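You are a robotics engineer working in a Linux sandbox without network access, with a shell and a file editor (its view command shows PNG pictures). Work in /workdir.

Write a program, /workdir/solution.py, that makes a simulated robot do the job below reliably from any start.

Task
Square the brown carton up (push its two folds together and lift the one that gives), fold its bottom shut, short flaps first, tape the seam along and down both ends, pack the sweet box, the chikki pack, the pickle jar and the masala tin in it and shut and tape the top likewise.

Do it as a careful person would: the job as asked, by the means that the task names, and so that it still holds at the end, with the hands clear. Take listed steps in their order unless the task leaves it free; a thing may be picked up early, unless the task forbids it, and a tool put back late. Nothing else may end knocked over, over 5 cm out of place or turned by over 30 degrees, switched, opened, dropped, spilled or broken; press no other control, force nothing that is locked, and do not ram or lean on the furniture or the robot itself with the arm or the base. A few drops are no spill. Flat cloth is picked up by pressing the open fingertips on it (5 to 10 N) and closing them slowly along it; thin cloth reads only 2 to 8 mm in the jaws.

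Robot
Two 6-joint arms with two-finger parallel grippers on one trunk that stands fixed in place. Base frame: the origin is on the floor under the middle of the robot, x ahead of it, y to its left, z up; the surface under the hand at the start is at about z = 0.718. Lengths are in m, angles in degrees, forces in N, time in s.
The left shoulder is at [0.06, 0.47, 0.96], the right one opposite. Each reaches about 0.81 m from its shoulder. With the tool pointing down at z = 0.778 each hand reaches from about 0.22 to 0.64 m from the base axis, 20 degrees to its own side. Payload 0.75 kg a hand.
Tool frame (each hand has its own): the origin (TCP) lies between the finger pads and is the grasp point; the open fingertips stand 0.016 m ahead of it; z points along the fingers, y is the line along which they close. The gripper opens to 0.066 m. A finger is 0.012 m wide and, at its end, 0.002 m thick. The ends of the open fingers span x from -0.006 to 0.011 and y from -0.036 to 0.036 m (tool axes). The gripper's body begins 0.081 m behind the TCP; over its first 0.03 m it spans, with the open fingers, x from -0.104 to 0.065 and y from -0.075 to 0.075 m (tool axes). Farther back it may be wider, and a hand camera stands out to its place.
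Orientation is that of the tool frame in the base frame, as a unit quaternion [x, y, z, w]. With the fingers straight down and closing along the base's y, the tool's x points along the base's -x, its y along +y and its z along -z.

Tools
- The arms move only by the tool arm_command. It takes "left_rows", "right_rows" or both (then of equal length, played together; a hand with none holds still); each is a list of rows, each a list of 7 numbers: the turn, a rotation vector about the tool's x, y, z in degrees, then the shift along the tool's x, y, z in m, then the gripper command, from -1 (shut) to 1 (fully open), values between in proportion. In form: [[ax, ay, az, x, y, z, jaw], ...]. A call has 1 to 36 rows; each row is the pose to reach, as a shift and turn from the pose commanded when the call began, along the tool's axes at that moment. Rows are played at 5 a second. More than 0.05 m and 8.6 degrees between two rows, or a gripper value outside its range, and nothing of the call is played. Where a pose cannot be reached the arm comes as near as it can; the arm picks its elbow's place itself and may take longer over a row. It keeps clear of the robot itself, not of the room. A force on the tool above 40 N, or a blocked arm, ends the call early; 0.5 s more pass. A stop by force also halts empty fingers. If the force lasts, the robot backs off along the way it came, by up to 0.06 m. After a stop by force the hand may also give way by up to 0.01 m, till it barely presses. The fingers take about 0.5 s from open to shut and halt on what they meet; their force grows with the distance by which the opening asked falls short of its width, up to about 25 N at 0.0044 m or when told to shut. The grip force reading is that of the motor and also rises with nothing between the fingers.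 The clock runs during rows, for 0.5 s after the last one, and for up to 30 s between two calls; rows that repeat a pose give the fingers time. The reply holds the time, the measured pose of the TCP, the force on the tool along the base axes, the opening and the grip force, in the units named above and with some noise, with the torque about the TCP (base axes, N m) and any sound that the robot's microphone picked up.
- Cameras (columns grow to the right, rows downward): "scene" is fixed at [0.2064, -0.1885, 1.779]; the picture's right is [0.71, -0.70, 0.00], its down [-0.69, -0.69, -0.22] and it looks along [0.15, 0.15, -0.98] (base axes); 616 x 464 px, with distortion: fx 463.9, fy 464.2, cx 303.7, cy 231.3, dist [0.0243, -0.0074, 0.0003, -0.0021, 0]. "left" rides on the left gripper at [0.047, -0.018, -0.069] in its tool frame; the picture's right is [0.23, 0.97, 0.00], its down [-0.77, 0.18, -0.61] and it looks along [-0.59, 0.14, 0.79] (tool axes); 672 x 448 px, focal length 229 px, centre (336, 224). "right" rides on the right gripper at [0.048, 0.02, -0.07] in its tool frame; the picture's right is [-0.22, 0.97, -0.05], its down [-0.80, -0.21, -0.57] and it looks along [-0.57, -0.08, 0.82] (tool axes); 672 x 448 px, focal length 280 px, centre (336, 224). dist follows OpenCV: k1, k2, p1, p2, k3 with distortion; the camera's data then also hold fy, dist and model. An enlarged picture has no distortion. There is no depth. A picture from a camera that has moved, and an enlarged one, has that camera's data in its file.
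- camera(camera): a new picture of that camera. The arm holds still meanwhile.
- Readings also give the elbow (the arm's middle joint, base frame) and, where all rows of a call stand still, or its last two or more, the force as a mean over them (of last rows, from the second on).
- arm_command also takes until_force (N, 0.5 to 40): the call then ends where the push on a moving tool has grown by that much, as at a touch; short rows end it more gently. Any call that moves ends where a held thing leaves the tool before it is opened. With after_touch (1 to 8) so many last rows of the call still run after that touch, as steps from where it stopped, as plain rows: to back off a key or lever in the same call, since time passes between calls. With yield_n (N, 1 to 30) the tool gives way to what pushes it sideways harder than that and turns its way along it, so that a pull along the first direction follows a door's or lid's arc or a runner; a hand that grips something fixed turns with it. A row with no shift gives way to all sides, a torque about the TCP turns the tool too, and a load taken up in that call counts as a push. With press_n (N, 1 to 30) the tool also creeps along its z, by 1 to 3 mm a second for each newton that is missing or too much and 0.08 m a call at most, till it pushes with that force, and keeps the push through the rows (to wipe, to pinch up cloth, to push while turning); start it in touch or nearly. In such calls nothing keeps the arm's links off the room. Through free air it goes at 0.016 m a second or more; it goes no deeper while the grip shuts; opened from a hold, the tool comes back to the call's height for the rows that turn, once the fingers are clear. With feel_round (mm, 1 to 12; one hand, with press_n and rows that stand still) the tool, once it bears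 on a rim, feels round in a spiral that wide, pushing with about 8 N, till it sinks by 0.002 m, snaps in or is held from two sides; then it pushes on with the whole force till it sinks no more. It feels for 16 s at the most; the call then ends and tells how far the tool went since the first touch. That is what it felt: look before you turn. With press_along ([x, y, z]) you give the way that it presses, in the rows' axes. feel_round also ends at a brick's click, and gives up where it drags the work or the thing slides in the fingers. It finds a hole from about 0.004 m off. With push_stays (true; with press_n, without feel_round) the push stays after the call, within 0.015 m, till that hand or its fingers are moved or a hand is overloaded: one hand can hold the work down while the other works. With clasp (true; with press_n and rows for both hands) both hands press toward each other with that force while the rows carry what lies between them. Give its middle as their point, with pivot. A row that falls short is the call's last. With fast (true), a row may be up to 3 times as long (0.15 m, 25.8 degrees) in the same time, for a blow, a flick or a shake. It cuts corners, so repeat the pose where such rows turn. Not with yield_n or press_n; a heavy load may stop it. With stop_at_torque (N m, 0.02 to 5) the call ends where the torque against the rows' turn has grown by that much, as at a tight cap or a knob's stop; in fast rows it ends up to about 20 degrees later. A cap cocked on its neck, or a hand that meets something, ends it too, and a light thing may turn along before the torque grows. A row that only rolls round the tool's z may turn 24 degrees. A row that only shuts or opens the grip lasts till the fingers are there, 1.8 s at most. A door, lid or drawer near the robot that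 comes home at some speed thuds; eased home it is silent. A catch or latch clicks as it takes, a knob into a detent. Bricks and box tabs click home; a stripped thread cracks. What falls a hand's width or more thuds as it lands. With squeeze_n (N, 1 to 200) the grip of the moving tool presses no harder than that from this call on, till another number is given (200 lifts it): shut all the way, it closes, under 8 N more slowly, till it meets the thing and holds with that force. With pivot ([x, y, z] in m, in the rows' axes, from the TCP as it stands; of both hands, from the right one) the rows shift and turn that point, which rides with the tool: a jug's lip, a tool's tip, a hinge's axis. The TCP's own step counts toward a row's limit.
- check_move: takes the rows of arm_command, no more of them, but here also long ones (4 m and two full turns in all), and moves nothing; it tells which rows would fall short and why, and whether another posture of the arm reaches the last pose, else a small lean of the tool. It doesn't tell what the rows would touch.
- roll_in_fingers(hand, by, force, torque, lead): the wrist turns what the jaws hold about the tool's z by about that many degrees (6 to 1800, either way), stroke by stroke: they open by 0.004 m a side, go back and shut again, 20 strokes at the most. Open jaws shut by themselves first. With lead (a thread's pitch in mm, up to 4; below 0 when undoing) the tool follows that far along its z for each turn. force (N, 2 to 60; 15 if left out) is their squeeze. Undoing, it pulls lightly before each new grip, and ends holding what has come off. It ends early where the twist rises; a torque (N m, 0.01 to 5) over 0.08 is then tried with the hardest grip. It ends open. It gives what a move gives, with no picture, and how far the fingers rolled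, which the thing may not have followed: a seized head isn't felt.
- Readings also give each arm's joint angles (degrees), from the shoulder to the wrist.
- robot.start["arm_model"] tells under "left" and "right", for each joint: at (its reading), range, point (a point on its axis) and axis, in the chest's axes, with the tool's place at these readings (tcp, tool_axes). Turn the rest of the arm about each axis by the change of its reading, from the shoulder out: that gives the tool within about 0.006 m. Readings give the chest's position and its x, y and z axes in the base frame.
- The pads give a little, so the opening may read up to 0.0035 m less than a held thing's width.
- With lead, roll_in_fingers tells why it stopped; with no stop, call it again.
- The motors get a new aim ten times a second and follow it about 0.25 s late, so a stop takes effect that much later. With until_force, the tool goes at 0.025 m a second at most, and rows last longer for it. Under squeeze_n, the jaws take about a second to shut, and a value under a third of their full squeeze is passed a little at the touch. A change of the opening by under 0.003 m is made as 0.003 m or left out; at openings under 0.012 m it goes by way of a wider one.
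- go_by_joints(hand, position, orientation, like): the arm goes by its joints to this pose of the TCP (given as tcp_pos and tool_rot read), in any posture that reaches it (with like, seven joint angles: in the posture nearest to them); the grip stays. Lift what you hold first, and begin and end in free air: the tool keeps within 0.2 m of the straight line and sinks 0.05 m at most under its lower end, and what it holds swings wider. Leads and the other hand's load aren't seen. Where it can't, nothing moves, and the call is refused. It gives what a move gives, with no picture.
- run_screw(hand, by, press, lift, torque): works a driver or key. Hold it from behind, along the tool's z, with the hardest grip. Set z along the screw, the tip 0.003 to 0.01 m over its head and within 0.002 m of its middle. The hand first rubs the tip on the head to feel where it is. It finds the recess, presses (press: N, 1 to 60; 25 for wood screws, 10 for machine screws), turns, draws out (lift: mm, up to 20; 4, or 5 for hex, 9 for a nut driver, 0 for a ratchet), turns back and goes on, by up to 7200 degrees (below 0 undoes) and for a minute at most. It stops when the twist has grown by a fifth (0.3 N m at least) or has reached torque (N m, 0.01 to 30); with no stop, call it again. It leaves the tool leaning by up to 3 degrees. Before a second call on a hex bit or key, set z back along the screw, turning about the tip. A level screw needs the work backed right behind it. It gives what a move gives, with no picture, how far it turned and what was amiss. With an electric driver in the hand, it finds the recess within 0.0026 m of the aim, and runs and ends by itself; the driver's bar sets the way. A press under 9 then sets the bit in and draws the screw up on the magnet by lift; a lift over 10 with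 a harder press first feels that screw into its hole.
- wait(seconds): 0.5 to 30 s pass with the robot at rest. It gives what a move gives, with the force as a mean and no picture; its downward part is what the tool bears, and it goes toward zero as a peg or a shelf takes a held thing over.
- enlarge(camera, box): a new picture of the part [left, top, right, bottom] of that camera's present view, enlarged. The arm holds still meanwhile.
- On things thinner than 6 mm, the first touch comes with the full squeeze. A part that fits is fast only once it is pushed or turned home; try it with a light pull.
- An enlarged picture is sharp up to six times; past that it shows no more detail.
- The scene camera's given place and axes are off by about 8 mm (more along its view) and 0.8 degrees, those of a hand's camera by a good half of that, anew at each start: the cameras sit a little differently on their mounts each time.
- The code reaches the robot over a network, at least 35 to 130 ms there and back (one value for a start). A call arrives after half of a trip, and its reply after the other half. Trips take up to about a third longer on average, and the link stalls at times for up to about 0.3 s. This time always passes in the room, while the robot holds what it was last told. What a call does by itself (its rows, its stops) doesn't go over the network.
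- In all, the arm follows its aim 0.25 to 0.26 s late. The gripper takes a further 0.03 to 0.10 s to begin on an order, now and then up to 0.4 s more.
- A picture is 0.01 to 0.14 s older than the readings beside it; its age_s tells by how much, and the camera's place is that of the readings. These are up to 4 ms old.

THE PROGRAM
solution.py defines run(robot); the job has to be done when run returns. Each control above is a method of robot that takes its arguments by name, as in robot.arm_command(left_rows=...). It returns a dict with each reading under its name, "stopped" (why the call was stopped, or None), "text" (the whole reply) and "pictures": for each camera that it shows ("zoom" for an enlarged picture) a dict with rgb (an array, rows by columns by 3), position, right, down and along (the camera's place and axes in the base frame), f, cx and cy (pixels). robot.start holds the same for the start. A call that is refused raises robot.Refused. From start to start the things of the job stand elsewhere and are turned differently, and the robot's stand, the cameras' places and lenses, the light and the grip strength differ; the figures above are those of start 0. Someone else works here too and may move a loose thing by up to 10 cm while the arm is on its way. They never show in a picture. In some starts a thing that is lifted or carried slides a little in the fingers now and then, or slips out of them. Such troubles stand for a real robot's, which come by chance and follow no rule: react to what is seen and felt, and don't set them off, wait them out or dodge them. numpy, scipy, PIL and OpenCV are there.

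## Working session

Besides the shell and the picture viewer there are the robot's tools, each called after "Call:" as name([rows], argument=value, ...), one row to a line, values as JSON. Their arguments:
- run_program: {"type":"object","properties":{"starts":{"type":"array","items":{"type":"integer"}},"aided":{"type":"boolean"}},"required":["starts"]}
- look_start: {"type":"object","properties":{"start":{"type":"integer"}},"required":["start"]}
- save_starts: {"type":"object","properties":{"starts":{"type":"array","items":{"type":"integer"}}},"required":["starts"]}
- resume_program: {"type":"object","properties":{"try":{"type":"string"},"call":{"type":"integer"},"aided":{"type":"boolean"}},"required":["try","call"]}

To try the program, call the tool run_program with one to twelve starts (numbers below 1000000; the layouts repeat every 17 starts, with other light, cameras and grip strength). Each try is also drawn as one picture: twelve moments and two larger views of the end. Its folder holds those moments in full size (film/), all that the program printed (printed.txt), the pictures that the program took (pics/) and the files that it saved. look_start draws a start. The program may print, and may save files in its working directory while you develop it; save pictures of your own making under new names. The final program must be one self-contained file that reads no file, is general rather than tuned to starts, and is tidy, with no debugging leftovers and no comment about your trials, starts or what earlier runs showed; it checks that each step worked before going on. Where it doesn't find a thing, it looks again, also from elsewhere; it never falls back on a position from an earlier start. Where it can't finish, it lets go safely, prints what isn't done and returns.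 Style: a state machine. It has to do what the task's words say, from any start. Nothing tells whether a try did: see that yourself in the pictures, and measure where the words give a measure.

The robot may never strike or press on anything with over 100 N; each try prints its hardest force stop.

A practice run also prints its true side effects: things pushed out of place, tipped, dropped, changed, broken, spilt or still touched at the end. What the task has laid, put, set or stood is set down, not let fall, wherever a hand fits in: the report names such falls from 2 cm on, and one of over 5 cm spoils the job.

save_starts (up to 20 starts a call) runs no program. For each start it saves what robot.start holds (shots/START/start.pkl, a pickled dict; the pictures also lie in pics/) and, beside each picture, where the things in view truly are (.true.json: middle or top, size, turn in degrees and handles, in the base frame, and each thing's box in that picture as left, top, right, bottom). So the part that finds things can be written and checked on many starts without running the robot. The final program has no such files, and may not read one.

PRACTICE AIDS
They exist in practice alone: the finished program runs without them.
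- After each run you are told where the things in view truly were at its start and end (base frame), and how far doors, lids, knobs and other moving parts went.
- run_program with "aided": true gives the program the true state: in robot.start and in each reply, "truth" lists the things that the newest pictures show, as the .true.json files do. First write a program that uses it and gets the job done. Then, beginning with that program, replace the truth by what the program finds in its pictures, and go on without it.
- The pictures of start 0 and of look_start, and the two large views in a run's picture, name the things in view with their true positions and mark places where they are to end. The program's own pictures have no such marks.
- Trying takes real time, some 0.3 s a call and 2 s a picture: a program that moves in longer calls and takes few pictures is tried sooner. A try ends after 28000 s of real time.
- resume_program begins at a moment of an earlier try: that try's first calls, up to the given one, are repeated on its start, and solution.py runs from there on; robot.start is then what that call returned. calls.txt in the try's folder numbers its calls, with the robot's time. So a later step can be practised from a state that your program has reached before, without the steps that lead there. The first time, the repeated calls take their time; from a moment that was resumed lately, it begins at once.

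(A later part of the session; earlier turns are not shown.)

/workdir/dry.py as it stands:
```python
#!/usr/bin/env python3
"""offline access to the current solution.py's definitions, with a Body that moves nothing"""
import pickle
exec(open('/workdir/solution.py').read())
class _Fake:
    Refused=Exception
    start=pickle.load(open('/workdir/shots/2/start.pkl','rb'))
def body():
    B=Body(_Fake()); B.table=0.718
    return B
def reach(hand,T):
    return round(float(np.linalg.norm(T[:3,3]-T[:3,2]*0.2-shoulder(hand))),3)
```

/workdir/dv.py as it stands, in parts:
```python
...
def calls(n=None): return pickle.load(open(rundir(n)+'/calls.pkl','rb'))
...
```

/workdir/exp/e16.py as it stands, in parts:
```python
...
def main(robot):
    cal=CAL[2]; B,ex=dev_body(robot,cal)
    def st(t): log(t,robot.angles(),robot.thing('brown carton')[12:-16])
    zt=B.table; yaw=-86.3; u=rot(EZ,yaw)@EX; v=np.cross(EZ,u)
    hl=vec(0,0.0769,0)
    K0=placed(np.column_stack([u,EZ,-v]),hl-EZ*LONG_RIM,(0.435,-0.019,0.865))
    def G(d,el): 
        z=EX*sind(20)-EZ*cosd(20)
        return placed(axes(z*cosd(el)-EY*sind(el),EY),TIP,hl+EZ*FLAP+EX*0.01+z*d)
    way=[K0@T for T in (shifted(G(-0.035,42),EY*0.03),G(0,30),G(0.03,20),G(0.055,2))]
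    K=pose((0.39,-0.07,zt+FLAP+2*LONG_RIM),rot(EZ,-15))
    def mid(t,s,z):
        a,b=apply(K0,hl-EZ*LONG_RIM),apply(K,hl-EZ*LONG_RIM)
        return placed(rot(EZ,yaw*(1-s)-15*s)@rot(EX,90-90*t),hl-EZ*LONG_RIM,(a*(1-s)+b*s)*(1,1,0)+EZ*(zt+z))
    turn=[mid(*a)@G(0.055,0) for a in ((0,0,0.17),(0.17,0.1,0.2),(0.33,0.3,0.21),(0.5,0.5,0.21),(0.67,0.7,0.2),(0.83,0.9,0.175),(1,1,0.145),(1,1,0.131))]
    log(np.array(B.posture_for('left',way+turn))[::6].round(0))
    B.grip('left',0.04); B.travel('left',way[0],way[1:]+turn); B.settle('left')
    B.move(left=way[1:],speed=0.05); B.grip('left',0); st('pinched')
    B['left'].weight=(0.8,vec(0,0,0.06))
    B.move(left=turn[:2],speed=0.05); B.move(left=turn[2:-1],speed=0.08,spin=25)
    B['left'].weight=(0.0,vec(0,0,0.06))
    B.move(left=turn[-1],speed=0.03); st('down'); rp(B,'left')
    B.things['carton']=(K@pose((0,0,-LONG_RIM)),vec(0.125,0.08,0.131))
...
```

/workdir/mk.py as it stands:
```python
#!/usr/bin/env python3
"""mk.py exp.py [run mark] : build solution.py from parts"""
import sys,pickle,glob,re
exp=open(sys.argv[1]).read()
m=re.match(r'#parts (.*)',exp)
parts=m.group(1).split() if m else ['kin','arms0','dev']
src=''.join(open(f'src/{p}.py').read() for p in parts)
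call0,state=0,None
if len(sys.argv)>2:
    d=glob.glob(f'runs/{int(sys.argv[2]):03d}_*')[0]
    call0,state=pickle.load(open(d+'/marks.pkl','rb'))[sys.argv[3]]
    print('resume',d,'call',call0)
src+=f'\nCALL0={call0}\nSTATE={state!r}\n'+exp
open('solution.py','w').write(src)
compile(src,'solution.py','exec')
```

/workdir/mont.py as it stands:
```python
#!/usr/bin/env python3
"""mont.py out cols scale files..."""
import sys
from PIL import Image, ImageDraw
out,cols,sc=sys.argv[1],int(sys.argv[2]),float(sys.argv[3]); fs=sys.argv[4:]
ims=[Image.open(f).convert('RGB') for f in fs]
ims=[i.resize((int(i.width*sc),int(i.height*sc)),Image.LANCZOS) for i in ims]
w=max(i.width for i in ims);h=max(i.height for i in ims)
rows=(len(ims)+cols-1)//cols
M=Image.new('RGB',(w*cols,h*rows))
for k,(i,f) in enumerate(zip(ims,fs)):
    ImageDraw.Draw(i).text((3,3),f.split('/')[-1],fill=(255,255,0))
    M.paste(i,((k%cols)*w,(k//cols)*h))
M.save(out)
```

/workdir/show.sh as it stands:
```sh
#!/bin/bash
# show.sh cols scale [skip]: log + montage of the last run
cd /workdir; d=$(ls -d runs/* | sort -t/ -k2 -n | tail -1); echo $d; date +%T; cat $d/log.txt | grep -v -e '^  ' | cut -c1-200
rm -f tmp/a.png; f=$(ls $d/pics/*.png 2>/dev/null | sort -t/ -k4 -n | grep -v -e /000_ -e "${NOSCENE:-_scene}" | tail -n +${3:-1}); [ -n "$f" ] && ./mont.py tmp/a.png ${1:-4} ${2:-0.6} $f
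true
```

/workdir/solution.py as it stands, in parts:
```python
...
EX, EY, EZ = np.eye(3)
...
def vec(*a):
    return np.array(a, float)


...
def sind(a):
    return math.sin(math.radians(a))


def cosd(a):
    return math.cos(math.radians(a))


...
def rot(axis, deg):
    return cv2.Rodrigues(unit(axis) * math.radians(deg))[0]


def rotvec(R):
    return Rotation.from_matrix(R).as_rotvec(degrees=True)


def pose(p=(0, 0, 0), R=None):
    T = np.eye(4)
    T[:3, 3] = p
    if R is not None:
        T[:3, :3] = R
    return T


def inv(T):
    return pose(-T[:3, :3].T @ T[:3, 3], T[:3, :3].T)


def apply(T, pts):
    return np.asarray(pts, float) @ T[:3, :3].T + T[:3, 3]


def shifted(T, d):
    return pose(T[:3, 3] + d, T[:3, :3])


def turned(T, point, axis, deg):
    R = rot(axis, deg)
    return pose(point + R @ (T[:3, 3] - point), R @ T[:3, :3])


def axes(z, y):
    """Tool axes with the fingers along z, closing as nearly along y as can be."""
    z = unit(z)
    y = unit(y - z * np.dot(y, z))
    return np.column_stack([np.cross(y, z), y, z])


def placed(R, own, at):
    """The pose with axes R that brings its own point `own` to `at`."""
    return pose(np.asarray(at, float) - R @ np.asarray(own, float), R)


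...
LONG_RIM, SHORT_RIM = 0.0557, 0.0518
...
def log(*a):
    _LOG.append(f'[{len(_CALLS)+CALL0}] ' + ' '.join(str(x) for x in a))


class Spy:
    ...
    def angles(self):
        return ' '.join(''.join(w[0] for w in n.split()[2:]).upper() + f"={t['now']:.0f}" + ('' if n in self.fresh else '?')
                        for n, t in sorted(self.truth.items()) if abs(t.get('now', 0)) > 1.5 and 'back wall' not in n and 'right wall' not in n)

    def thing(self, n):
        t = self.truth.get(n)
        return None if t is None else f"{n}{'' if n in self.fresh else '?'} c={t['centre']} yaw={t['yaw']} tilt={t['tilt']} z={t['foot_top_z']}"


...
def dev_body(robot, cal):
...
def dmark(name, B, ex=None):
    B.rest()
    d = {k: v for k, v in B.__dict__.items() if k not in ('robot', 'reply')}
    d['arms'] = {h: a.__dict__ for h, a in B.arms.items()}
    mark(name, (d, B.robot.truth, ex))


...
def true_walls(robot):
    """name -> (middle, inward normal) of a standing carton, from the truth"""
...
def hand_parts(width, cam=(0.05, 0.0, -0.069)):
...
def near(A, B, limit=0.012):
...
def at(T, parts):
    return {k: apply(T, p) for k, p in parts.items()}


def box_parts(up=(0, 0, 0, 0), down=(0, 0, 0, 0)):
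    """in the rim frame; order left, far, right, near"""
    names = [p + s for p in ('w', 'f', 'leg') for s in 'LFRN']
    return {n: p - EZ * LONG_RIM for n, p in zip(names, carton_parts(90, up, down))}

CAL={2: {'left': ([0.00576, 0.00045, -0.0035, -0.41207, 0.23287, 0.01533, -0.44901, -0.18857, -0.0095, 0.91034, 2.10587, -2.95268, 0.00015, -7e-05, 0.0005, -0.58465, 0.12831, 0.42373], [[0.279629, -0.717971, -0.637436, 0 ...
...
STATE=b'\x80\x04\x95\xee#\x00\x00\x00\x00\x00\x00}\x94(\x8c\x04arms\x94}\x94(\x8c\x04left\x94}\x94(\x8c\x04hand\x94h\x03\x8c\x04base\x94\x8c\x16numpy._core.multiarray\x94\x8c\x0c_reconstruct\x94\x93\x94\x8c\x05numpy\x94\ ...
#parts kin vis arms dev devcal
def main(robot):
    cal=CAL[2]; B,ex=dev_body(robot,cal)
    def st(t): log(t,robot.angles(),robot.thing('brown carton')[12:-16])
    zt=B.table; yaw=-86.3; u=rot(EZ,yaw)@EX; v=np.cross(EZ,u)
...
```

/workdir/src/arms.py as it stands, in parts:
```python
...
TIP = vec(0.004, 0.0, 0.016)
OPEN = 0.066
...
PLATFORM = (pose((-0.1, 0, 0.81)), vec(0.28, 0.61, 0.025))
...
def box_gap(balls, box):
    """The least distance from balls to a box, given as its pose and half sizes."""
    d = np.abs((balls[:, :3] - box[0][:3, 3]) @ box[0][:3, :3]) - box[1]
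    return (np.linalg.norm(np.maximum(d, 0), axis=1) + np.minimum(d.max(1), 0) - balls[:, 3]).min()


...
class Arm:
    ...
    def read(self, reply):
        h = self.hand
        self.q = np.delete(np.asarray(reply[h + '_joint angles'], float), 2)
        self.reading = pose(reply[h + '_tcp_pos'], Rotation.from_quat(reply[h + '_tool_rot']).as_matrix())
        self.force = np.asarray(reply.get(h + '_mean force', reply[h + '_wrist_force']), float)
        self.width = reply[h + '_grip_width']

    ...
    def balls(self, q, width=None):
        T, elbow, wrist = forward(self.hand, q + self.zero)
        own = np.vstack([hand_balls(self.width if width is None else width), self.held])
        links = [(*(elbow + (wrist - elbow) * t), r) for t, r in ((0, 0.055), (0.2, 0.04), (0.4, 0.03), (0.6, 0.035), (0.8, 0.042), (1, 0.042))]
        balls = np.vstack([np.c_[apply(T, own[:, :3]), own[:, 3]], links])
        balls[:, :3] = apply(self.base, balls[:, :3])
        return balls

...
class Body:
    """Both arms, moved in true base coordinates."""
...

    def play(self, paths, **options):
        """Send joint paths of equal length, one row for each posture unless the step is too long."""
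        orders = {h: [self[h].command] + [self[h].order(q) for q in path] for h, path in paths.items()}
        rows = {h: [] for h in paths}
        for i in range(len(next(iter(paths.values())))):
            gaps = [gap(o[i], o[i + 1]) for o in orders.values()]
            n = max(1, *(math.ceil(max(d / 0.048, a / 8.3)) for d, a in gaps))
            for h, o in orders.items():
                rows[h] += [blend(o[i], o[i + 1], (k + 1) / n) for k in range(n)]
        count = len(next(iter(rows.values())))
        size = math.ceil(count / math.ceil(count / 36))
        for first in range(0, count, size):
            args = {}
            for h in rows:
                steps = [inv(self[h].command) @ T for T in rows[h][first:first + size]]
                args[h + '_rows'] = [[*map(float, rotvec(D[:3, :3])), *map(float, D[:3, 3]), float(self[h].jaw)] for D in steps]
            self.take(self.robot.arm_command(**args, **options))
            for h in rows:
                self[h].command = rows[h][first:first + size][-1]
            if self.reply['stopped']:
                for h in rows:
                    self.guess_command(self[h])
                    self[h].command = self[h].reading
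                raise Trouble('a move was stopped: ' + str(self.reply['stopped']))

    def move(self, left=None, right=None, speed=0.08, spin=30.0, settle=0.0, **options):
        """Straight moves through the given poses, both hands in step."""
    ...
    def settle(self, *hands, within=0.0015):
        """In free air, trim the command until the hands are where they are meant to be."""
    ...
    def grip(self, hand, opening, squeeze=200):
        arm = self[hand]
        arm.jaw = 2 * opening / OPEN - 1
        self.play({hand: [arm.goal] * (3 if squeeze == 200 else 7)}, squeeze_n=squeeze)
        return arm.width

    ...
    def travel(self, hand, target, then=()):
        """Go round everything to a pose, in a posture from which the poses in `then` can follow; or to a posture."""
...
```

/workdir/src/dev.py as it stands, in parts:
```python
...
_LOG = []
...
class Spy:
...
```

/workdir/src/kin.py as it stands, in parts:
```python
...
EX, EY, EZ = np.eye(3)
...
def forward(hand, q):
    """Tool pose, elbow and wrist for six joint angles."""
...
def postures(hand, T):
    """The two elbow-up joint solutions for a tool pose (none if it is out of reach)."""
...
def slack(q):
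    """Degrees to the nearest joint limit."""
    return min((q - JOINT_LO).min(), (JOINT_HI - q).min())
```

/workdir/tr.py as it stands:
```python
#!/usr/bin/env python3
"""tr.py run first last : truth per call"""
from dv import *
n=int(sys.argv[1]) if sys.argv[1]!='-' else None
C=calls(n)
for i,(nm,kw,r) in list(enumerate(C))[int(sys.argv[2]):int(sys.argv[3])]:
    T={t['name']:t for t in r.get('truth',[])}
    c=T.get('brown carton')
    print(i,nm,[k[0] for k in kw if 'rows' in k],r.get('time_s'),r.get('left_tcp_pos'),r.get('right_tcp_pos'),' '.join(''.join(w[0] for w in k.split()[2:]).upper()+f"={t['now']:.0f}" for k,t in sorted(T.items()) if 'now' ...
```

Call:
resume_program(try="019_start2", call=86, aided=true)

```text
start 2: the program ran to its end; ended at 168 s after 0 calls; force stops 0; side effects: none; picture: runs/027_start2/film.png
truly, at the start (base frame, m): brown carton middle [0.467, -0.07, 0.713], turned -84.0 degrees; sweet box middle [0.398, 0.142, 0.728], turned 170.0 degrees; brown carton inside top [0.418, -0.075, 0.79], turned -84.0 degrees; chikki pack middle [0.403, 0.253, 0.725], turned 167.0 degrees; pickle jar middle [0.271, 0.347, 0.74], turned 69.0 degrees; masala tin middle [0.287, 0.13, 0.734], turned -77.0 degrees; brown carton front bottom flap middle [0.374, -0.079, 0.713], turned to 0.0 degrees (shut 90.0, open 0.0); brown carton left bottom flap middle [0.374, -0.044, 0.719], turned to 0.0 degrees (shut 90.0, open 0.0); brown carton back bottom flap middle [0.388, -0.229, 0.722], turned to 0.0 degrees (shut 90.0, open 0.0); brown carton left wall middle [0.464, -0.035, 0.719], turned to 2.0 degrees (shut 90.0, open 0.0); brown carton back wall middle [0.482, -0.22, 0.722], turned to 178.0 degrees (shut 90.0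, open 0.0); brown carton left top flap middle [0.553, -0.027, 0.719], turned to 0.0 degrees (shut 90.0, open 0.0); brown carton front top flap middle [0.561, -0.061, 0.713], turned to 0.0 degrees (shut 90.0, open 0.0); brown carton back top flap middle [0.575, -0.21, 0.722], turned to 0.0 degrees (shut 90.0, open 0.0); red tape gun middle [0.501, -0.437, 0.74], turned 9.0 degrees
truly, at the end (base frame, m): brown carton middle [0.434, 0.001, 0.713], turned -86.0 degrees; sweet box middle [0.442, 0.485, 0.728], turned 90.0 degrees; chikki pack middle [0.55, 0.484, 0.725], turned 90.0 degrees; pickle jar middle [0.271, 0.347, 0.74], turned 69.0 degrees; masala tin middle [0.317, 0.482, 0.734], turned -47.0 degrees; brown carton left wall middle [0.426, 0.102, 0.789], turned to 82.1 degrees (shut 90.0, open 0.0); brown carton left top flap middle [0.516, 0.109, 0.789], turned to 0.0 degrees (shut 90.0, open 0.0); brown carton left bottom flap middle [0.336, 0.096, 0.789], turned to 0.0 degrees (shut 90.0, open 0.0); brown carton right wall middle [0.443, -0.121, 0.789], turned to 82.1 degrees (shut 90.0, open 0.0); brown carton right bottom flap middle [0.353, -0.127, 0.789], turned to -0.0 degrees (shut 90.0, open 0.0); brown carton right top flap middle [0.532, -0.114, 0.789], turned to -0.0 degrees (shut 90.0, open 0.0); red tape gun middle [0.501, -0.437, 0.74], turned 9.0 degrees; brown carton back wall middle [0.435, -0.019, 0.865], turned to 97.9 degrees (shut 90.0, open 0.0); brown carton back bottom flap middle [0.341, -0.026, 0.865], turned to 0.0 degrees (shut 90.0, open 0.0); brown carton back top flap middle [0.529, -0.012, 0.865], turned to 0.0 degrees (shut 90.0, open 0.0); brown carton front top flap middle [0.527, 0.008, 0.713], turned to 0.1 degrees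 (shut 90.0, open 0.0)
truly, parts that move: brown carton front bottom flap turns from 90 (shut) to 0 (open) degrees: 0 at the start, 0 to 0 on the way, 0 at the end; brown carton left bottom flap turns from 90 (shut) to 0 (open) degrees: 0 at the start, 0 to 0 on the way, 0 at the end; brown carton back bottom flap turns from 90 (shut) to 0 (open) degrees: 0 at the start, 0 to 0 on the way, 0 at the end; brown carton left wall turns from 90 (shut) to 0 (open) degrees: 2 at the start, 2 to 82.1 on the way, 82.1 at the end; brown carton back wall turns from 90 (shut) to 0 (open) degrees: 178 at the start, 97.9 to 178 on the way, 97.9 at the end; brown carton left top flap turns from 90 (shut) to 0 (open) degrees: 0 at the start, 0 to 0 on the way, 0 at the end; brown carton front top flap turns from 90 (shut) to 0 (open) degrees: 0 at the start, 0 to 0.1 on the way, 0.1 at the end; brown carton back top flap turns from 90 (shut) to 0 (open) degrees: 0 at the start, 0 to 0 on the way, 0 at the end
6].round(0))
        ~~~~~~~~~~~~~~~~~~~~~~~~~~~~~~~~~~~~~~~~^^^^^
IndexError: too many indices for array: array is 0-dimensional, but 1 were indexed
```

```bash
cd /workdir && ./show.sh 4 0.6
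```

```text
runs/027_start2
10:16:06
[86] Traceback (most recent call last):
IndexError: too many indices for array: array is 0-dimensional, but 1 were indexed
```

```bash
cd /workdir && cat >> dry.py <<'EOF'
def why(hand,poses):
    for T in poses: print(reach(hand,T),[q.round(0).astype(int).tolist() for q in postures(hand,T)])
if __file__.endswith('dry.py'):
    import sys
    def _play(self,paths,**o):
        for h,p in paths.items():
            a=self[h]; a.goal=a.q=p[-1]; a.reading=forward(h,p[-1])[0]; a.width=(a.jaw+1)/2*OPEN; a.sure=True
            s=min(slack(q) for q in p); e=min(q[2] for q in p); pl=min(box_gap(a.balls(q),PLATFORM) for q in p)
            if s<8 or e<32 or pl<0.01: print('  tight',h,'slack',round(s),'elbow',round(e),'platform',round(pl,3),'after',_LOG[-1][:40] if _LOG else '')
    Body.play=_play; Body.rest=lambda s,t=0:None
    _pf=Body.posture_for
    def pf(self,hand,poses):
        r=_pf(self,hand,poses)
        if r is None: print('UNREACHABLE',hand); why(hand,poses)
        self[hand].sure=True
        return r
    Body.posture_for=pf
    _Fake.camera=lambda s,**k:_Fake.start; _Fake.enlarge=lambda s,**k:_Fake.start
    spy=Spy(_Fake()); spy.truth={} if STATE else spy.truth; spy.fresh=set()
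    try: main(spy); print('dry ok')
    except Exception: print(traceback.format_exc()[-700:]); print(_LOG[-2:])
    if len(sys.argv)>1: print('\n'.join(_LOG))
EOF
python3 dry.py
```

```text
UNREACHABLE left
0.467 [[83, 30, 91, -58, 54, 10], [83, 30, 91, 122, -54, -170]]
0.463 [[82, 37, 92, -78, 54, 29], [82, 37, 92, 102, -54, -151]]
0.47 [[80, 43, 90, -91, 58, 38], [80, 43, 90, 89, -58, -142]]
0.483 [[79, 52, 86, -110, 71, 51], [79, 52, 86, 70, -71, -129]]
0.481 [[79, 51, 86, -111, 72, 51], [79, 51, 86, 69, -72, -129]]
0.507 [[79, 43, 78, -88, 65, 33], [79, 43, 78, 92, -65, -147]]
0.573 [[77, 50, 49, -63, 76, 14], [77, 50, 49, 117, -76, -166]]
0.622 []
0.642 []
0.628 []
0.579 [[56, 44, 45, -13, 76, 42], [56, 44, 45, 167, -76, -138]]
0.575 [[56, 44, 48, -13, 73, 43], [56, 44, 48, 167, -73, -137]]
Traceback (most recent call last):
  File "/workdir/dry.py", line 32, in <module>
    try: main(spy); print('dry ok')
         ~~~~^^^^^
  File "<string>", line 846, in main
IndexError: too many indices for array: array is 0-dimensional, but 1 were indexed

[]
```

```bash
cd /workdir && sed -i 's|(a\*(1-s)+b\*s)\*(1,1,0)+EZ\*(zt+z))|(a*(1-s)+b*s)*(1,1,0)+EZ*(zt+z)+EY*0.08*sind(180*t)**0.5)|' exp/e16.py && ./mk.py exp/e16.py 19 tube && python3 dry.py
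```

```text
resume runs/019_start2 call 86
  tight left slack 18 elbow 86 platform -0.002 after [86] [[ 84.  30.  90. -58.  52.  13.]
 [
  tight left slack 18 elbow 86 platform -0.002 after [86] [[ 84.  30.  90. -58.  52.  13.]
 [
  tight left slack 19 elbow 87 platform 0.002 after [86] pinched LW=82? ? c=[0.434, 0.001, 0
Traceback (most recent call last):
  File "/workdir/dry.py", line 32, in <module>
    try: main(spy); print('dry ok')
         ~~~~^^^^^
  File "<string>", line 863, in main
  File "<string>", line 520, in move
Trouble: the right hand cannot reach along its path

['[86] (0.03, 0.05) LW=82? ? c=[0.434, 0.001, 0.713] yaw=-86.0 tilt=0 ', '[86] (0.03, 0.11) LW=82? ? c=[0.434, 0.001, 0.713] yaw=-86.0 tilt=0 ']
```

```bash
cd /workdir && sed -i 's|G(0.055,2))\]|shifted(G(0.055,6),EY*0.003))]|; s|((0,0,0.17),|((0.07,0,0.175),|' exp/e16.py && ./mk.py exp/e16.py 19 tube
```

```text
resume runs/019_start2 call 86
```

Call:
resume_program(try="019_start2", call=86, aided=true)

```text
start 2: the program ran to its end; ended at 236 s after 46 calls; force stops 0; side effects: carton back bottom is still touched; picture: runs/028_start2/film.png
truly, at the start (base frame, m): brown carton middle [0.467, -0.07, 0.713], turned -84.0 degrees; sweet box middle [0.398, 0.142, 0.728], turned 170.0 degrees; brown carton inside top [0.418, -0.075, 0.79], turned -84.0 degrees; chikki pack middle [0.403, 0.253, 0.725], turned 167.0 degrees; pickle jar middle [0.271, 0.347, 0.74], turned 69.0 degrees; masala tin middle [0.287, 0.13, 0.734], turned -77.0 degrees; brown carton front bottom flap middle [0.374, -0.079, 0.713], turned to 0.0 degrees (shut 90.0, open 0.0); brown carton left bottom flap middle [0.374, -0.044, 0.719], turned to 0.0 degrees (shut 90.0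, open 0.0); brown carton back bottom flap middle [0.388, -0.229, 0.722], turned to 0.0 degrees (shut 90.0, open 0.0); brown carton left wall middle [0.464, -0.035, 0.719], turned to 2.0 degrees (shut 90.0, open 0.0); brown carton back wall middle [0.482, -0.22, 0.722], turned to 178.0 degrees (shut 90.0, open 0.0); brown carton left top flap middle [0.553, -0.027, 0.719], turned to 0.0 degrees (shut 90.0, open 0.0); brown carton front top flap middle [0.561, -0.061, 0.713], turned to 0.0 degrees (shut 90.0, open 0.0); brown carton back top flap middle [0.575, -0.21, 0.722], turned to 0.0 degrees (shut 90.0, open 0.0); red tape gun middle [0.501, -0.437, 0.74], turned 9.0 degrees
truly, at the end (base frame, m): brown carton middle [0.34, -0.144, 0.919], turned -13.0 degrees; sweet box middle [0.442, 0.485, 0.728], turned 90.0 degrees; brown carton inside top [0.361, -0.055, 0.926], turned -13.0 degrees; chikki pack middle [0.55, 0.484, 0.725], turned 90.0 degrees; pickle jar middle [0.271, 0.347, 0.74], turned 69.0 degrees; masala tin middle [0.317, 0.482, 0.734], turned -47.0 degrees; brown carton back bottom flap middle [0.416, 0.023, 0.93], turned to -5.5 degrees (shut 90.0, open 0.0); brown carton front bottom flap middle [0.346, -0.099, 1.002], turned to -0.6 degrees (shut 90.0, open 0.0); brown carton back wall middle [0.409, -0.025, 0.85], turned to 104.0 degrees (shut 90.0, open 0.0); brown carton left bottom flap middle [0.271, -0.015, 0.957], turned to -1.3 degrees (shut 90.0, open 0.0); brown carton right bottom flap middle [0.488, -0.067, 0.969], turned to 1.5 degrees (shut 90.0, open 0.0); brown carton right wall middle [0.483, -0.11, 0.89], turned to 76.0 degrees (shut 90.0, open 0.0); brown carton back top flap middle [0.403, -0.071, 0.768], turned to 1.3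 degrees (shut 90.0, open 0.0); brown carton right top flap middle [0.478, -0.153, 0.812], turned to -0.0 degrees (shut 90.0, open 0.0); brown carton front top flap middle [0.335, -0.188, 0.837], turned to 1.0 degrees (shut 90.0, open 0.0); leaflet middle [0.827, -0.089, 0.844], turned -88.0 degrees
truly, parts that move: brown carton front bottom flap turns from 90 (shut) to 0 (open) degrees: 0 at the start, -10.8 to 4.2 on the way, -0.6 at the end; brown carton left bottom flap turns from 90 (shut) to 0 (open) degrees: 0 at the start, -1.3 to 0 on the way, -1.3 at the end; brown carton back bottom flap turns from 90 (shut) to 0 (open) degrees: 0 at the start, -11.6 to 0.8 on the way, -5.5 at the end; brown carton left wall turns from 90 (shut) to 0 (open) degrees: 2 at the start, 2 to 82.6 on the way, 76 at the end; brown carton back wall turns from 90 (shut) to 0 (open) degrees: 178 at the start, 97.4 to 178 on the way, 104 at the end; brown carton left top flap turns from 90 (shut) to 0 (open) degrees: 0 at the start, 0 to 0.9 on the way, 0.9 at the end; brown carton front top flap turns from 90 (shut) to 0 (open) degrees: 0 at the start, 0 to 1 on the way, 1 at the end; brown carton back top flap turns from 90 (shut) to 0 (open) degrees: 0 at the start, -1 to 10.3 on the way, 1.3 at the end
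```

```bash
cd /workdir && ./show.sh 4 0.6
```

```text
runs/028_start2
10:18:04
[86] [[ 84.  30.  90. -58.  52.  13.]
 [ 81.  46.  89. -99.  60.  46.]
 [ 79.  36.  97. -98.  63.  49.]
 [ 73.  35.  68. -55.  73.  25.]
 [ 61.  41.  46. -28.  84.  34.]]
[91] pinched BBF=-3 LW=82  c=[0.432, 0.002, 0.715] yaw=-86.0 tilt=1 
[94] down LW=82  c=[0.352, -0.139, 0.843] yaw=-15.0 tilt=90 
[94]  L tip [ 0.438 -0.004  0.212] err [-0.1 -0.8  1.5] [-0.3  0.2  0.3] F [ 5. -8.  8.] w 0.0025 q [ 57  43  50 -14  71  47]
[95] MARK stood
[96] -10 BBF=-6 LW=82  c=[0.352, -0.14, 0.848] yaw=-15.0 tilt=92 
[97] -20 BBF=-5 LW=82  c=[0.348, -0.147, 0.877] yaw=-15.0 tilt=104 
[98] -35 BBF=-5 LW=82  c=[0.349, -0.145, 0.919] yaw=-15.0 tilt=119 
[102] (-0.015, 0.062) BBF=-5 LW=82  c=[0.349, -0.145, 0.92] yaw=-15.0 tilt=119
[103] (0.012, 0.062) BBF=-4 LW=76  c=[0.335, -0.139, 0.919] yaw=-15.0 tilt=119 
[104] (0.034, 0.056) BBF=-5 LW=66  c=[0.312, -0.124, 0.912] yaw=-16.0 tilt=118 
[105] (0.034, 0.035) BBF=-5 LW=63 RBF=2  c=[0.307, -0.12, 0.909] yaw=-16.0 tilt=118 
[106] (0.034, 0.02) BBF=-5 LW=60 RBF=2  c=[0.3, -0.114, 0.907] yaw=-16.0 tilt=118 
[107] (0.032, 0) BBF=-5 LW=57 RBF=3  c=[0.296, -0.11, 0.906] yaw=-16.0 tilt=118 
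[108] (0.03, -0.014) BBF=-5 LW=56 RBF=3  c=[0.295, -0.109, 0.904] yaw=-15.0 tilt=118 
[109] (0.028, -0.028) BBF=-7 FBF=2 LW=54 RBF=4  c=[0.294, -0.105, 0.892] yaw=-14.0 tilt=114 
[110] (0.025, -0.035) BBF=-8 FBF=4 LW=54 RBF=4  c=[0.297, -0.105, 0.885] yaw=-14.0 tilt=111 
[111] (0.03, 0) BBF=-5 LW=57 RBF=2  c=[0.298, -0.109, 0.906] yaw=-15.0 tilt=119 
[112] (0.03, 0.05) BBF=-5 LW=62  c=[0.307, -0.118, 0.91] yaw=-15.0 tilt=11
[113] (0.03, 0.11) BBF=-5 LW=62  c=[0.308, -0.118, 0.91] yaw=-15.0 tilt=11
[118] (-0.015, 0.062) BBF=-6 LW=63  c=[0.309, -0.119, 0.907] yaw=-15.0 tilt=118 
[119] (0.012, 0.062) BBF=-7 LW=71  c=[0.327, -0.133, 0.905] yaw=-14.0 tilt=116 
[120] (0.034, 0.056) BBF=-9 LW=77  c=[0.342, -0.141, 0.901] yaw=-14.0 tilt=113 
[121] (0.034, 0.035) BBF=-10 LW=77  c=[0.342, -0.141, 0.892] yaw=-14.0 tilt=111 
[122] (0.034, 0.02) BBF=-12 BTF=2 LW=76  c=[0.344, -0.141, 0.882] yaw=-13.0 tilt=108 
[123] (0.032, 0) BBF=-10 LW=76  c=[0.342, -0.142, 0.893] yaw=-13.0 tilt=111 
[124] (0.03, -0.014) BBF=-10 LW=76  c=[0.34, -0.14, 0.891] yaw=-14.0 tilt=111 
[125] (0.028, -0.028) BBF=-11 BTF=8 LW=76  c=[0.338, -0.138, 0.885] yaw=-15.0 tilt=109 
[126] (0.025, -0.035) BBF=-11 BTF=10 LW=76  c=[0.336, -0.136, 0.883] yaw=-16.0 tilt=109 
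[127] (0.03, 0) BBF=-10 FBF=-3 LW=74  c=[0.338, -0.142, 0.897] yaw=-13.0 tilt=113 
[128] (0.03, 0.05) BBF=-7 FBF=-11 LW=75  c=[0.342, -0.15, 0.921] yaw=-11.0 tilt=119
[129] (0.03, 0.11) BBF=-6 LW=76  c=[0.341, -0.144, 0.919] yaw=-13.0 tilt=119 
[132] MARK short
```

```bash
cd /workdir
python3 - <<'EOF'
s=open('/workdir/src/arms.py').read()
s=s.replace('''    def play(self, paths, **options):''','''    def play(self, paths, opening=None, **options):''')
s=s.replace('''        size = math.ceil(count / math.ceil(count / 36))
''','''        size = math.ceil(count / math.ceil(count / 36))
        jaws = {h: np.linspace(self[h].jaw, self[h].jaw if opening is None else 2 * opening / OPEN - 1, count + 1)[1:] for h in rows}
''')
s=s.replace('''[[*map(float, rotvec(D[:3, :3])), *map(float, D[:3, 3]), float(self[h].jaw)] for D in steps]
''','''[np.r_[rotvec(D[:3, :3]), D[:3, 3], jaw].tolist() for D, jaw in zip(steps, jaws[h][first:])]
                self[h].jaw = args[h + '_rows'][-1][6]
''')
open('/workdir/src/arms.py','w').write(s)
EOF
cat > exp/e17.py <<'EOF'
#parts kin vis arms dev devcal
def main(robot):
    cal=CAL[2]; B,K=dev_body(robot,cal)
    def st(t): log(t,robot.angles(),robot.thing('brown carton')[12:-16])
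    K2=pose((0.39,-0.07,K[2,3]),rot(EZ,-28))
    L=K2@inv(K)@B['left'].aim
    B.move(left=[shifted(B['left'].aim,EZ*0.008),shifted(L,EZ*0.008),L]); B.grip('left',0.04); B.move(left=[shifted(L,-L[:3,2]*0.07),shifted(L,vec(-0.02,0.25,0.08))]); st('free')
    K=K2; B.things['carton']=(K@pose((0,0,-LONG_RIM)),vec(0.125,0.08,0.131))
    dmark('stood',B,K)
    for s,k in ((1,'R'),(-1,'L')):
        c,W=true_walls(robot); h,n=W[k]
        if not robot.fresh: h,n=apply(K,(s*0.112,0,-0.004)),-s*K[:3,0]
        ax=np.cross(EZ,n); Y=-s*ax
        R=axes(Y*sind(8)-EZ*cosd(8),s*n)
        def P(x,z,tilt,w): return placed(rot(ax,tilt)@R,TIP-EY*s*w/2,h+n*x+EZ*z+Y*0.015)
        G=P(0,0.055,0,0); A=52
        x,z=0.055*sind(A)-0.002*cosd(A),0.055*cosd(A)+0.002*sind(A)
        rest=[P(x,z,A,0.036),P(x,z,A/2,0.036),P(x,z-0.005,0,0.036),P(x-0.003,0.015,0,0.036),P(0.036,0,0,0.036),P(0.032,-0.014,0,0.036),P(0.028,-0.028,0,0.036),P(0.025,-0.035,0,0.036),P(0.03,0,0,0.036),P(0.03,0.05,0,0.036),P(0.03,0.11,0,0.036)]
        for T,a,w in ((turned(G,h,ax,A),A,0.003),(rest[0],A,0.036),(rest[7],140,0.036)):
            log(near(at(inv(K)@T,hand_parts(w,(0.055,0.012,-0.065))),box_parts((0,a if s>0 else 80,0,a if s<0 else 0))))
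        B.grip('right',0.04); B.travel('right',shifted(G,EZ*0.05),[G,turned(G,h,ax,A)]+rest); B.settle('right'); B.move(right=G); B.grip('right',0); st('pinch')
        for a in (13,26,39,A): B.move(right=turned(G,h,ax,a),spin=20); st(a)
        B.move(right=rest[0],speed=0.015,opening=0.036); st('open')
        for i,T in enumerate(rest[1:]): B.move(right=T,speed=0.04); st(i)
        robot.camera(camera='right')
    dmark('short',B,K)
EOF
./mk.py exp/e17.py 28 stood; python3 dry.py v | grep -v LW=
```

```text
resume runs/028_start2 call 95
  tight right slack 26 elbow 30 platform 0.253 after [95] tip-/wF:5 tip-/fF:0 root-/fF:11 d40
dry ok
[95] MARK stood
[95] tip+/fF:0 tip-/fF:0 d405/fL:11 cube/fR:6
[95] tip-/fF:0 d405/fL:0 cube/fR:6
[95] tip-/wF:5 tip-/fF:0 root-/fF:11 d405/fL:6 cube/fR:6
[96] tip+/fN:0 tip-/fN:0 d405/fL:11 cube/fR:8
[96] tip+/fN:0 rail/fF:5 d405/fL:0 cube/fR:6
[96] tip+/wN:5 tip+/fN:0 root+/fN:11 d405/fL:6 cube/fR:6
[97] MARK short
```

```bash
cd /workdir && sed -i 's/A=52/A=47/' exp/e17.py && ./mk.py exp/e17.py 28 stood
```

```text
resume runs/028_start2 call 95
```

Call:
resume_program(try="028_start2", call=95, aided=true)

```text
start 2: the program ran to its end; ended at 253 s after 46 calls; force stops 0; side effects: none; picture: runs/029_start2/film.png
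truly, at the start (base frame, m): brown carton middle [0.467, -0.07, 0.713], turned -84.0 degrees; sweet box middle [0.398, 0.142, 0.728], turned 170.0 degrees; brown carton inside top [0.418, -0.075, 0.79], turned -84.0 degrees; chikki pack middle [0.403, 0.253, 0.725], turned 167.0 degrees; pickle jar middle [0.271, 0.347, 0.74], turned 69.0 degrees; masala tin middle [0.287, 0.13, 0.734], turned -77.0 degrees; brown carton front bottom flap middle [0.374, -0.079, 0.713], turned to 0.0 degrees (shut 90.0, open 0.0); brown carton left bottom flap middle [0.374, -0.044, 0.719], turned to 0.0 degrees (shut 90.0, open 0.0); brown carton back bottom flap middle [0.388, -0.229, 0.722], turned to 0.0 degrees (shut 90.0, open 0.0); brown carton left wall middle [0.464, -0.035, 0.719], turned to 2.0 degrees (shut 90.0, open 0.0); brown carton back wall middle [0.482, -0.22, 0.722], turned to 178.0 degrees (shut 90.0, open 0.0); brown carton left top flap middle [0.553, -0.027, 0.719], turned to 0.0 degrees (shut 90.0, open 0.0); brown carton front top flap middle [0.561, -0.061, 0.713], turned to 0.0 degrees (shut 90.0, open 0.0); brown carton back top flap middle [0.575, -0.21, 0.722], turned to 0.0 degrees (shut 90.0, open 0.0); red tape gun middle [0.501, -0.437, 0.74], turned 9.0 degrees
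truly, at the end (base frame, m): brown carton middle [0.341, -0.129, 0.843], turned -25.0 degrees; sweet box middle [0.442, 0.485, 0.728], turned 90.0 degrees; brown carton inside top [0.373, -0.059, 0.892], turned -25.0 degrees; chikki pack middle [0.55, 0.484, 0.725], turned 90.0 degrees; pickle jar middle [0.271, 0.347, 0.74], turned 69.0 degrees; brown carton left bottom flap middle [0.292, -0.025, 0.931], turned to 18.6 degrees (shut 90.0, open 0.0); brown carton front bottom flap middle [0.341, -0.13, 0.936], turned to -1.4 degrees (shut 90.0, open 0.0); brown carton back bottom flap middle [0.427, 0.0, 0.937], turned to -1.4 degrees (shut 90.0, open 0.0); brown carton left wall middle [0.282, -0.018, 0.843], turned to 80.9 degrees (shut 90.0, open 0.0); brown carton right bottom flap middle [0.477, -0.106, 0.931], turned to 15.7 degrees (shut 90.0, open 0.0); brown carton back wall middle [0.426, -0.001, 0.843], turned to 99.1 degrees (shut 90.0, open 0.0); brown carton left top flap middle [0.282, -0.018, 0.753], turned to 0.0 degrees (shut 90.0, open 0.0); brown carton right wall middle [0.485, -0.112, 0.843], turned to 80.9 degrees (shut 90.0, open 0.0); brown carton front top flap middle [0.342, -0.129, 0.749], turned to 0.2 degrees (shut 90.0, open 0.0); brown carton back top flap middle [0.426, -0.001, 0.749], turned to 0.5 degrees (shut 90.0, open 0.0); brown carton right top flap middle [0.485, -0.112, 0.753], turned to 0.0 degrees (shut 90.0, open 0.0)
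truly, parts that move: brown carton front bottom flap turns from 90 (shut) to 0 (open) degrees: 0 at the start, -3.1 to 0.2 on the way, -1.4 at the end; brown carton left bottom flap turns from 90 (shut) to 0 (open) degrees: 0 at the start, -0.6 to 43.8 on the way, 18.6 at the end; brown carton back bottom flap turns from 90 (shut) to 0 (open) degrees: 0 at the start, -3.9 to 0.8 on the way, -1.4 at the end; brown carton left wall turns from 90 (shut) to 0 (open) degrees: 2 at the start, 2 to 83.3 on the way, 80.9 at the end; brown carton back wall turns from 90 (shut) to 0 (open) degrees: 178 at the start, 96.7 to 178 on the way, 99.1 at the end; brown carton left top flap turns from 90 (shut) to 0 (open) degrees: 0 at the start, 0 to 0 on the way, 0 at the end; brown carton front top flap turns from 90 (shut) to 0 (open) degrees: 0 at the start, -2.9 to 1.1 on the way, 0.2 at the end; brown carton back top flap turns from 90 (shut) to 0 (open) degrees: 0 at the start, -0.1 to 3.7 on the way, 0.5 at the end
```

```bash
cd /workdir && ./show.sh 4 0.6
```

```text
runs/029_start2
10:20:16
[98] free LW=82  c=[0.337, -0.128, 0.843] yaw=-28.0 tilt=90 
[99] MARK stood
[99] tip+/fF:3 tip-/fF:0 rail/fL:10
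[99] tip-/fF:0 rail/fL:8 d405/fL:12
[99] tip-/wF:12 tip-/fF:0 d405/fL:6 cube/fR:12
[104] pinch LW=82  c=[0.337, -0.128, 0.843] yaw=-28.0 tilt=90 
[105] 13 LW=82 RBF=11  c=[0.336, -0.127, 0.844] yaw=-28.0 tilt=9
[106] 26 LW=82 RBF=22  c=[0.335, -0.127, 0.844] yaw=-28.0 tilt=90 
[107] 39 BBF=-3 LW=82 RBF=35  c=[0.335, -0.127, 0.843] yaw=-28.0 tilt=90 
[108] 47 BBF=-4 LW=83 RBF=44  c=[0.334, -0.128, 0.843] yaw=-29.0 tilt=90 
[109] open LW=83 RBF=30  c=[0.318, -0.118, 0.843] yaw=-27.0 tilt=90 
[110] 0 LW=83 RBF=18  c=[0.313, -0.114, 0.843] yaw=-27.0 tilt=90 
[111] 1 LW=83 RBF=18  c=[0.313, -0.114, 0.843] yaw=-27.0 tilt=90 
[112] 2 LW=82 RBF=19  c=[0.312, -0.114, 0.843] yaw=-27.0 tilt=90 
[113] 3 LW=82 RBF=19  c=[0.309, -0.112, 0.843] yaw=-27.0 tilt=90 
[114] 4 BTF=3 FTF=-2 LW=82 RBF=19  c=[0.313, -0.111, 0.845] yaw=-27.0 tilt=90 
[115] 5 BTF=2 FTF=-2 LW=82 RBF=18  c=[0.317, -0.112, 0.848] yaw=-27.0 tilt=90 
[116] 6 LW=83 RBF=18  c=[0.321, -0.118, 0.846] yaw=-25.0 tilt=90 
[117] 7 LW=83 RBF=16  c=[0.315, -0.116, 0.843] yaw=-25.0 tilt=90 
[118] 8 LW=83 RBF=16  c=[0.315, -0.116, 0.843] yaw=-25.0 tilt=90 
[119] 9 LW=83 RBF=16  c=[0.315, -0.116, 0.843] yaw=-25.0 tilt=90 
[120] tip-/fN:2 root-/fN:2 cube/fR:8
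[120] tip-/fN:5 root-/fN:8 cube/fR:0
[120] tip+/wN:12 tip-/fN:0 d405/fL:8 cube/fR:4
[124] pinch LW=83 RBF=16  c=[0.314, -0.116, 0.843] yaw=-25.0 tilt=90 
[125] 13 LBF=11 LW=83 RBF=16  c=[0.316, -0.116, 0.843] yaw=-25.0 tilt=90 
[126] 26 LBF=22 LW=83 RBF=16  c=[0.318, -0.117, 0.844] yaw=-25.0 tilt=9
[127] 39 FBF=-2 LBF=36 LW=83 RBF=16  c=[0.318, -0.118, 0.843] yaw=-25.0 tilt=90 
[128] 47 FBF=-3 LBF=44 LW=83 RBF=16  c=[0.319, -0.118, 0.843] yaw=-25.0 tilt=90 
[129] open FBF=-2 LBF=31 LW=82 RBF=16  c=[0.331, -0.126, 0.843] yaw=-25.0 tilt=90 
[130] 0 LBF=19 LW=82 RBF=16  c=[0.337, -0.129, 0.843] yaw=-25.0 tilt=90 
[131] 1 LBF=19 LW=82 RBF=16  c=[0.337, -0.129, 0.843] yaw=-25.0 tilt=90 
[132] 2 LBF=20 LW=81 RBF=16  c=[0.338, -0.13, 0.843] yaw=-25.0 tilt=90 
[133] 3 LBF=19 LW=81 RBF=16  c=[0.341, -0.132, 0.843] yaw=-25.0 tilt=90 
[134] 4 BTF=4 FTF=-3 LBF=19 LW=81 RBF=16  c=[0.342, -0.127, 0.844] yaw=-25.0 tilt=90 
[135] 5 BTF=2 LBF=22 LW=81 RBF=16  c=[0.339, -0.126, 0.845] yaw=-25.0 tilt=90 
[136] 6 BTF=2 FTF=-2 LBF=24 LW=81 RBF=16  c=[0.336, -0.123, 0.848] yaw=-25.0 tilt=90 
[137] 7 LBF=19 LW=81 RBF=16  c=[0.341, -0.129, 0.843] yaw=-25.0 tilt=90 
[138] 8 LBF=19 LW=81 RBF=16  c=[0.341, -0.129, 0.843] yaw=-25.0 tilt=90 
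[139] 9 LBF=19 LW=81 RBF=16  c=[0.341, -0.129, 0.843] yaw=-25.0 tilt=90 
[141] MARK short
```

```bash
cd /workdir && cat > tmp/t.py <<'EOF'
import sys; sys.path.insert(0,'/workdir')
from dv import *
for n,rng,ax in ((29,list(range(7,16))+list(range(27,36)),rot(EZ,54)@EX),(26,range(3,13),EX)):
  C=calls(n)
  for i in rng:
    nm,kw,r=C[i]; T={t['name']:t for t in r.get('truth',[])}
    print(i,r['right_wrist_force'],round(np.dot(r['right_ft_torque'],ax),2),r['right_grip_width'],[T.get('brown carton %s bottom flap'%s,{}).get('now') for s in ('right','left')])
print(T['brown carton right bottom flap'])
EOF
python3 tmp/t.py
```

```text
7 [23.0, 18.3, 4.2] 0.06 0.0401 [-0.0, 0.0]
8 [18.4, 16.7, 3.7] 0.0 0.0025 [0.3, 0.0]
9 [18.2, 18.7, 3.9] 0.29 0.0025 [10.9, 0.0]
10 [14.6, 16.8, 3.0] 0.33 0.0027 [22.2, 0.0]
11 [2.7, 0.4, 5.5] 0.37 0.0029 [35.2, 0.0]
12 [1.4, 1.9, 4.8] 0.29 0.0029 [43.5, 0.0]
13 [4.4, 3.3, 6.5] -0.09 0.0365 [29.5, 0.0]
14 [-0.7, -0.1, -7.8] -0.04 0.0361 [18.5, 0.0]
15 [-16.0, -14.7, -4.4] -0.09 0.0361 [18.5, 0.0]
27 [0.0, 3.2, 6.4] -0.13 0.0401 [15.7, 0.0]
28 [1.6, 4.4, 6.9] -0.11 0.0025 [15.7, -0.6]
29 [7.9, 15.5, 1.8] -0.33 0.0025 [15.7, 10.7]
30 [-0.7, 2.9, 4.7] -0.38 0.0027 [15.7, 22.2]
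31 [1.8, 2.9, 5.5] -0.33 0.0027 [15.7, 35.7]
32 [-5.7, -3.3, 4.6] -0.37 0.0027 [15.7, 43.8]
33 [-5.7, -2.9, 5.4] -0.02 0.037 [15.7, 30.6]
34 [3.8, 3.9, -4.4] 0.1 0.0365 [15.7, 19.3]
35 [0.5, 0.5, -5.4] 0.04 0.0365 [15.7, 18.7]
3 [1.3, 1.3, 5.3] -0.22 0.0395 [-0.0, 0.0]
4 [0.0, 1.2, 4.9] -0.09 0.0025 [0.5, 0.0]
5 [-6.6, -13.5, -1.1] 0.44 0.0025 [8.8, 0.0]
6 [-5.9, -13.0, -0.8] 0.43 0.0027 [17.4, 0.0]
7 [-6.7, -14.7, 0.8] 0.54 0.0027 [27.0, 0.0]
8 [-7.9, -15.5, 1.0] 0.55 0.0029 [36.1, 0.0]
9 [-7.1, -17.2, 13.8] 2.48 0.0044 [37.0, 0.0]Traceback (most recent call last):
  File "/workdir/tmp/t.py", line 7, in <module>
    print(i,r['right_wrist_force'],round(np.dot(r['right_ft_torque'],ax),2),r['right_grip_width'],[T.get('brown carton %s bottom flap'%s,{}).get('now') for s in ('right','left')])
            ~^^^^^^^^^^^^^^^^^^^^^
KeyError: 'right_wrist_force'
```

```bash
cd /workdir
ls runs/028*/pics runs/029*/pics; ./mont.py tmp/a.png 2 0.9 $(ls runs/028*/pics/*left.png | tail -2) $(ls runs/029*/pics/*right.png | tail -2)
```

```text
runs/028_start2/pics:
147_left.json
147_left.png
148_right.json
148_right.png
165_left.json
165_left.png
166_right.json
166_right.png

runs/029_start2/pics:
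155_right.json
155_right.png
177_right.json
177_right.png
```

View /workdir/tmp/a.png

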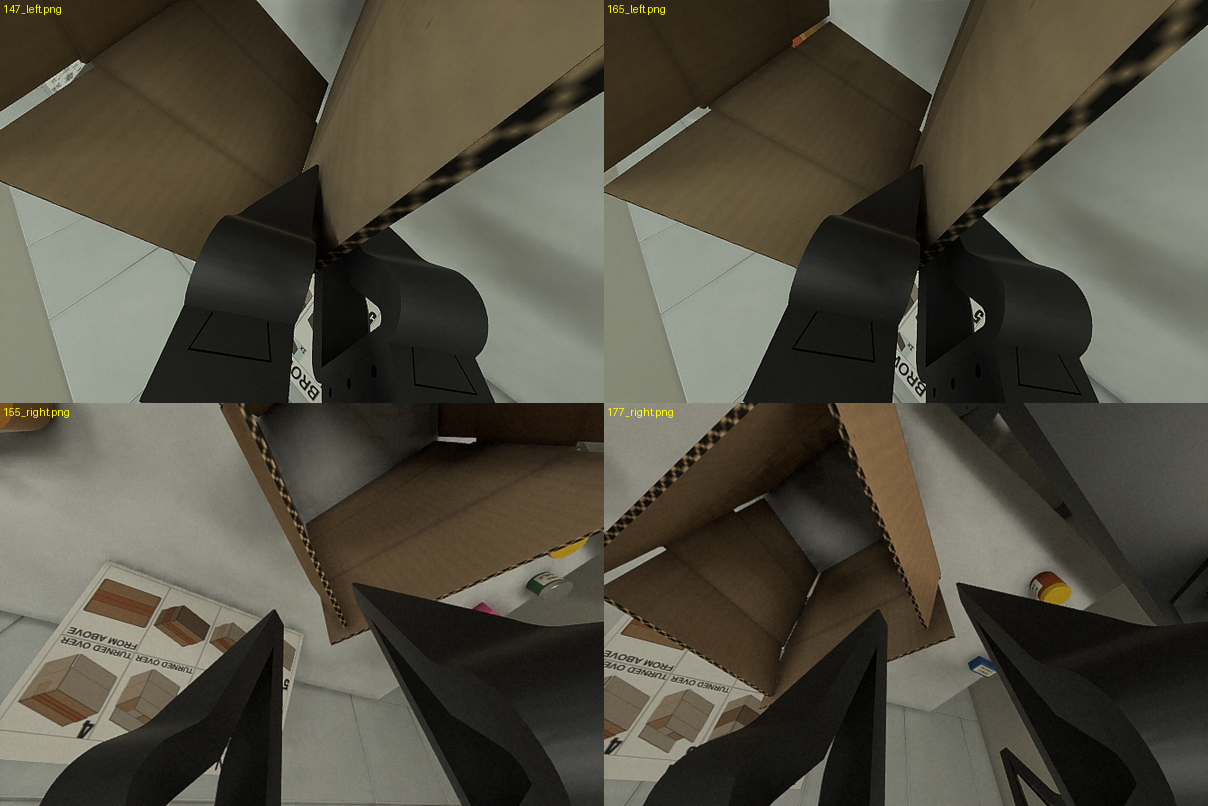

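```bash
cd /workdir && ./tr.py 25 8 20
```

```text
8 arm_command ['r'] 189.1 [0.4136, 0.2882, 0.8272] [0.4696, -0.0678, 1.0162] BBF=-1 BW=98 LW=82 RW=82 ([0.313, -0.032, 0.843], -88.0, 90)
9 wait [] 190.1 [0.4135, 0.2882, 0.8272] [0.4699, -0.0686, 1.0159] BBF=-1 BW=98 LW=82 RW=82 ([0.313, -0.032, 0.843], -88.0, 90)
10 arm_command ['l'] 191.5 [0.413, 0.288, 0.8271] [0.4699, -0.0686, 1.0159] BBF=-1 BW=98 LW=82 RW=82 ([0.313, -0.032, 0.843], -88.0, 90)
11 arm_command ['l'] 193.9 [0.379, 0.1012, 0.9506] [0.4699, -0.0686, 1.0159] BBF=-1 BW=98 LW=82 RW=82 ([0.313, -0.032, 0.843], -88.0, 90)
12 arm_command ['l'] 194.8 [0.3787, 0.1001, 0.9559] [0.4699, -0.0686, 1.0159] BBF=-1 BW=98 LW=82 RW=82 ([0.313, -0.032, 0.843], -88.0, 90)
13 arm_command ['r'] 196.2 [0.3787, 0.1001, 0.9563] [0.4707, -0.0693, 1.0167] BBF=-1 BW=98 LW=82 RW=82 ([0.313, -0.032, 0.843], -88.0, 90)
14 arm_command ['r'] 200.4 [0.3786, 0.1, 0.9563] [0.4038, -0.1841, 0.9591] BBF=-1 BW=98 LW=82 RW=82 ([0.313, -0.032, 0.843], -88.0, 90)
15 arm_command ['r'] 201.4 [0.3786, 0.1, 0.9563] [0.4021, -0.1837, 0.9597] BBF=-1 BW=98 LW=82 RW=82 ([0.313, -0.032, 0.843], -88.0, 90)
16 arm_command ['l', 'r'] 202.3 [0.3811, 0.0852, 0.9619] [0.3981, -0.168, 0.9643] BBF=-1 BW=98 LBF=2 LW=82 RBF=1 RW=82 ([0.312, -0.046, 0.843], -78.0, 90)
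17 arm_command ['l', 'r'] 203.1 [0.3828, 0.0763, 0.9623] [0.3979, -0.1601, 0.9644] BBF=-1 BW=104 LBF=6 LW=76 RBF=6 RW=76 ([0.309, -0.053, 0.843], -67.0, 90)
18 arm_command ['l', 'r'] 203.9 [0.3838, 0.0675, 0.9609] [0.3955, -0.1515, 0.9633] BBF=-1 BW=118 LBF=6 LW=62 RBF=5 RW=62 ([0.306, -0.052, 0.843], -54.0, 90)
19 arm_command ['l', 'r'] 204.6 [0.3852, 0.0598, 0.9579] [0.3936, -0.1434, 0.9608] BBF=-1 BW=127 LBF=5 LW=53 RBF=5 RW=53 ([0.305, -0.051, 0.843], -46.0, 90)
```

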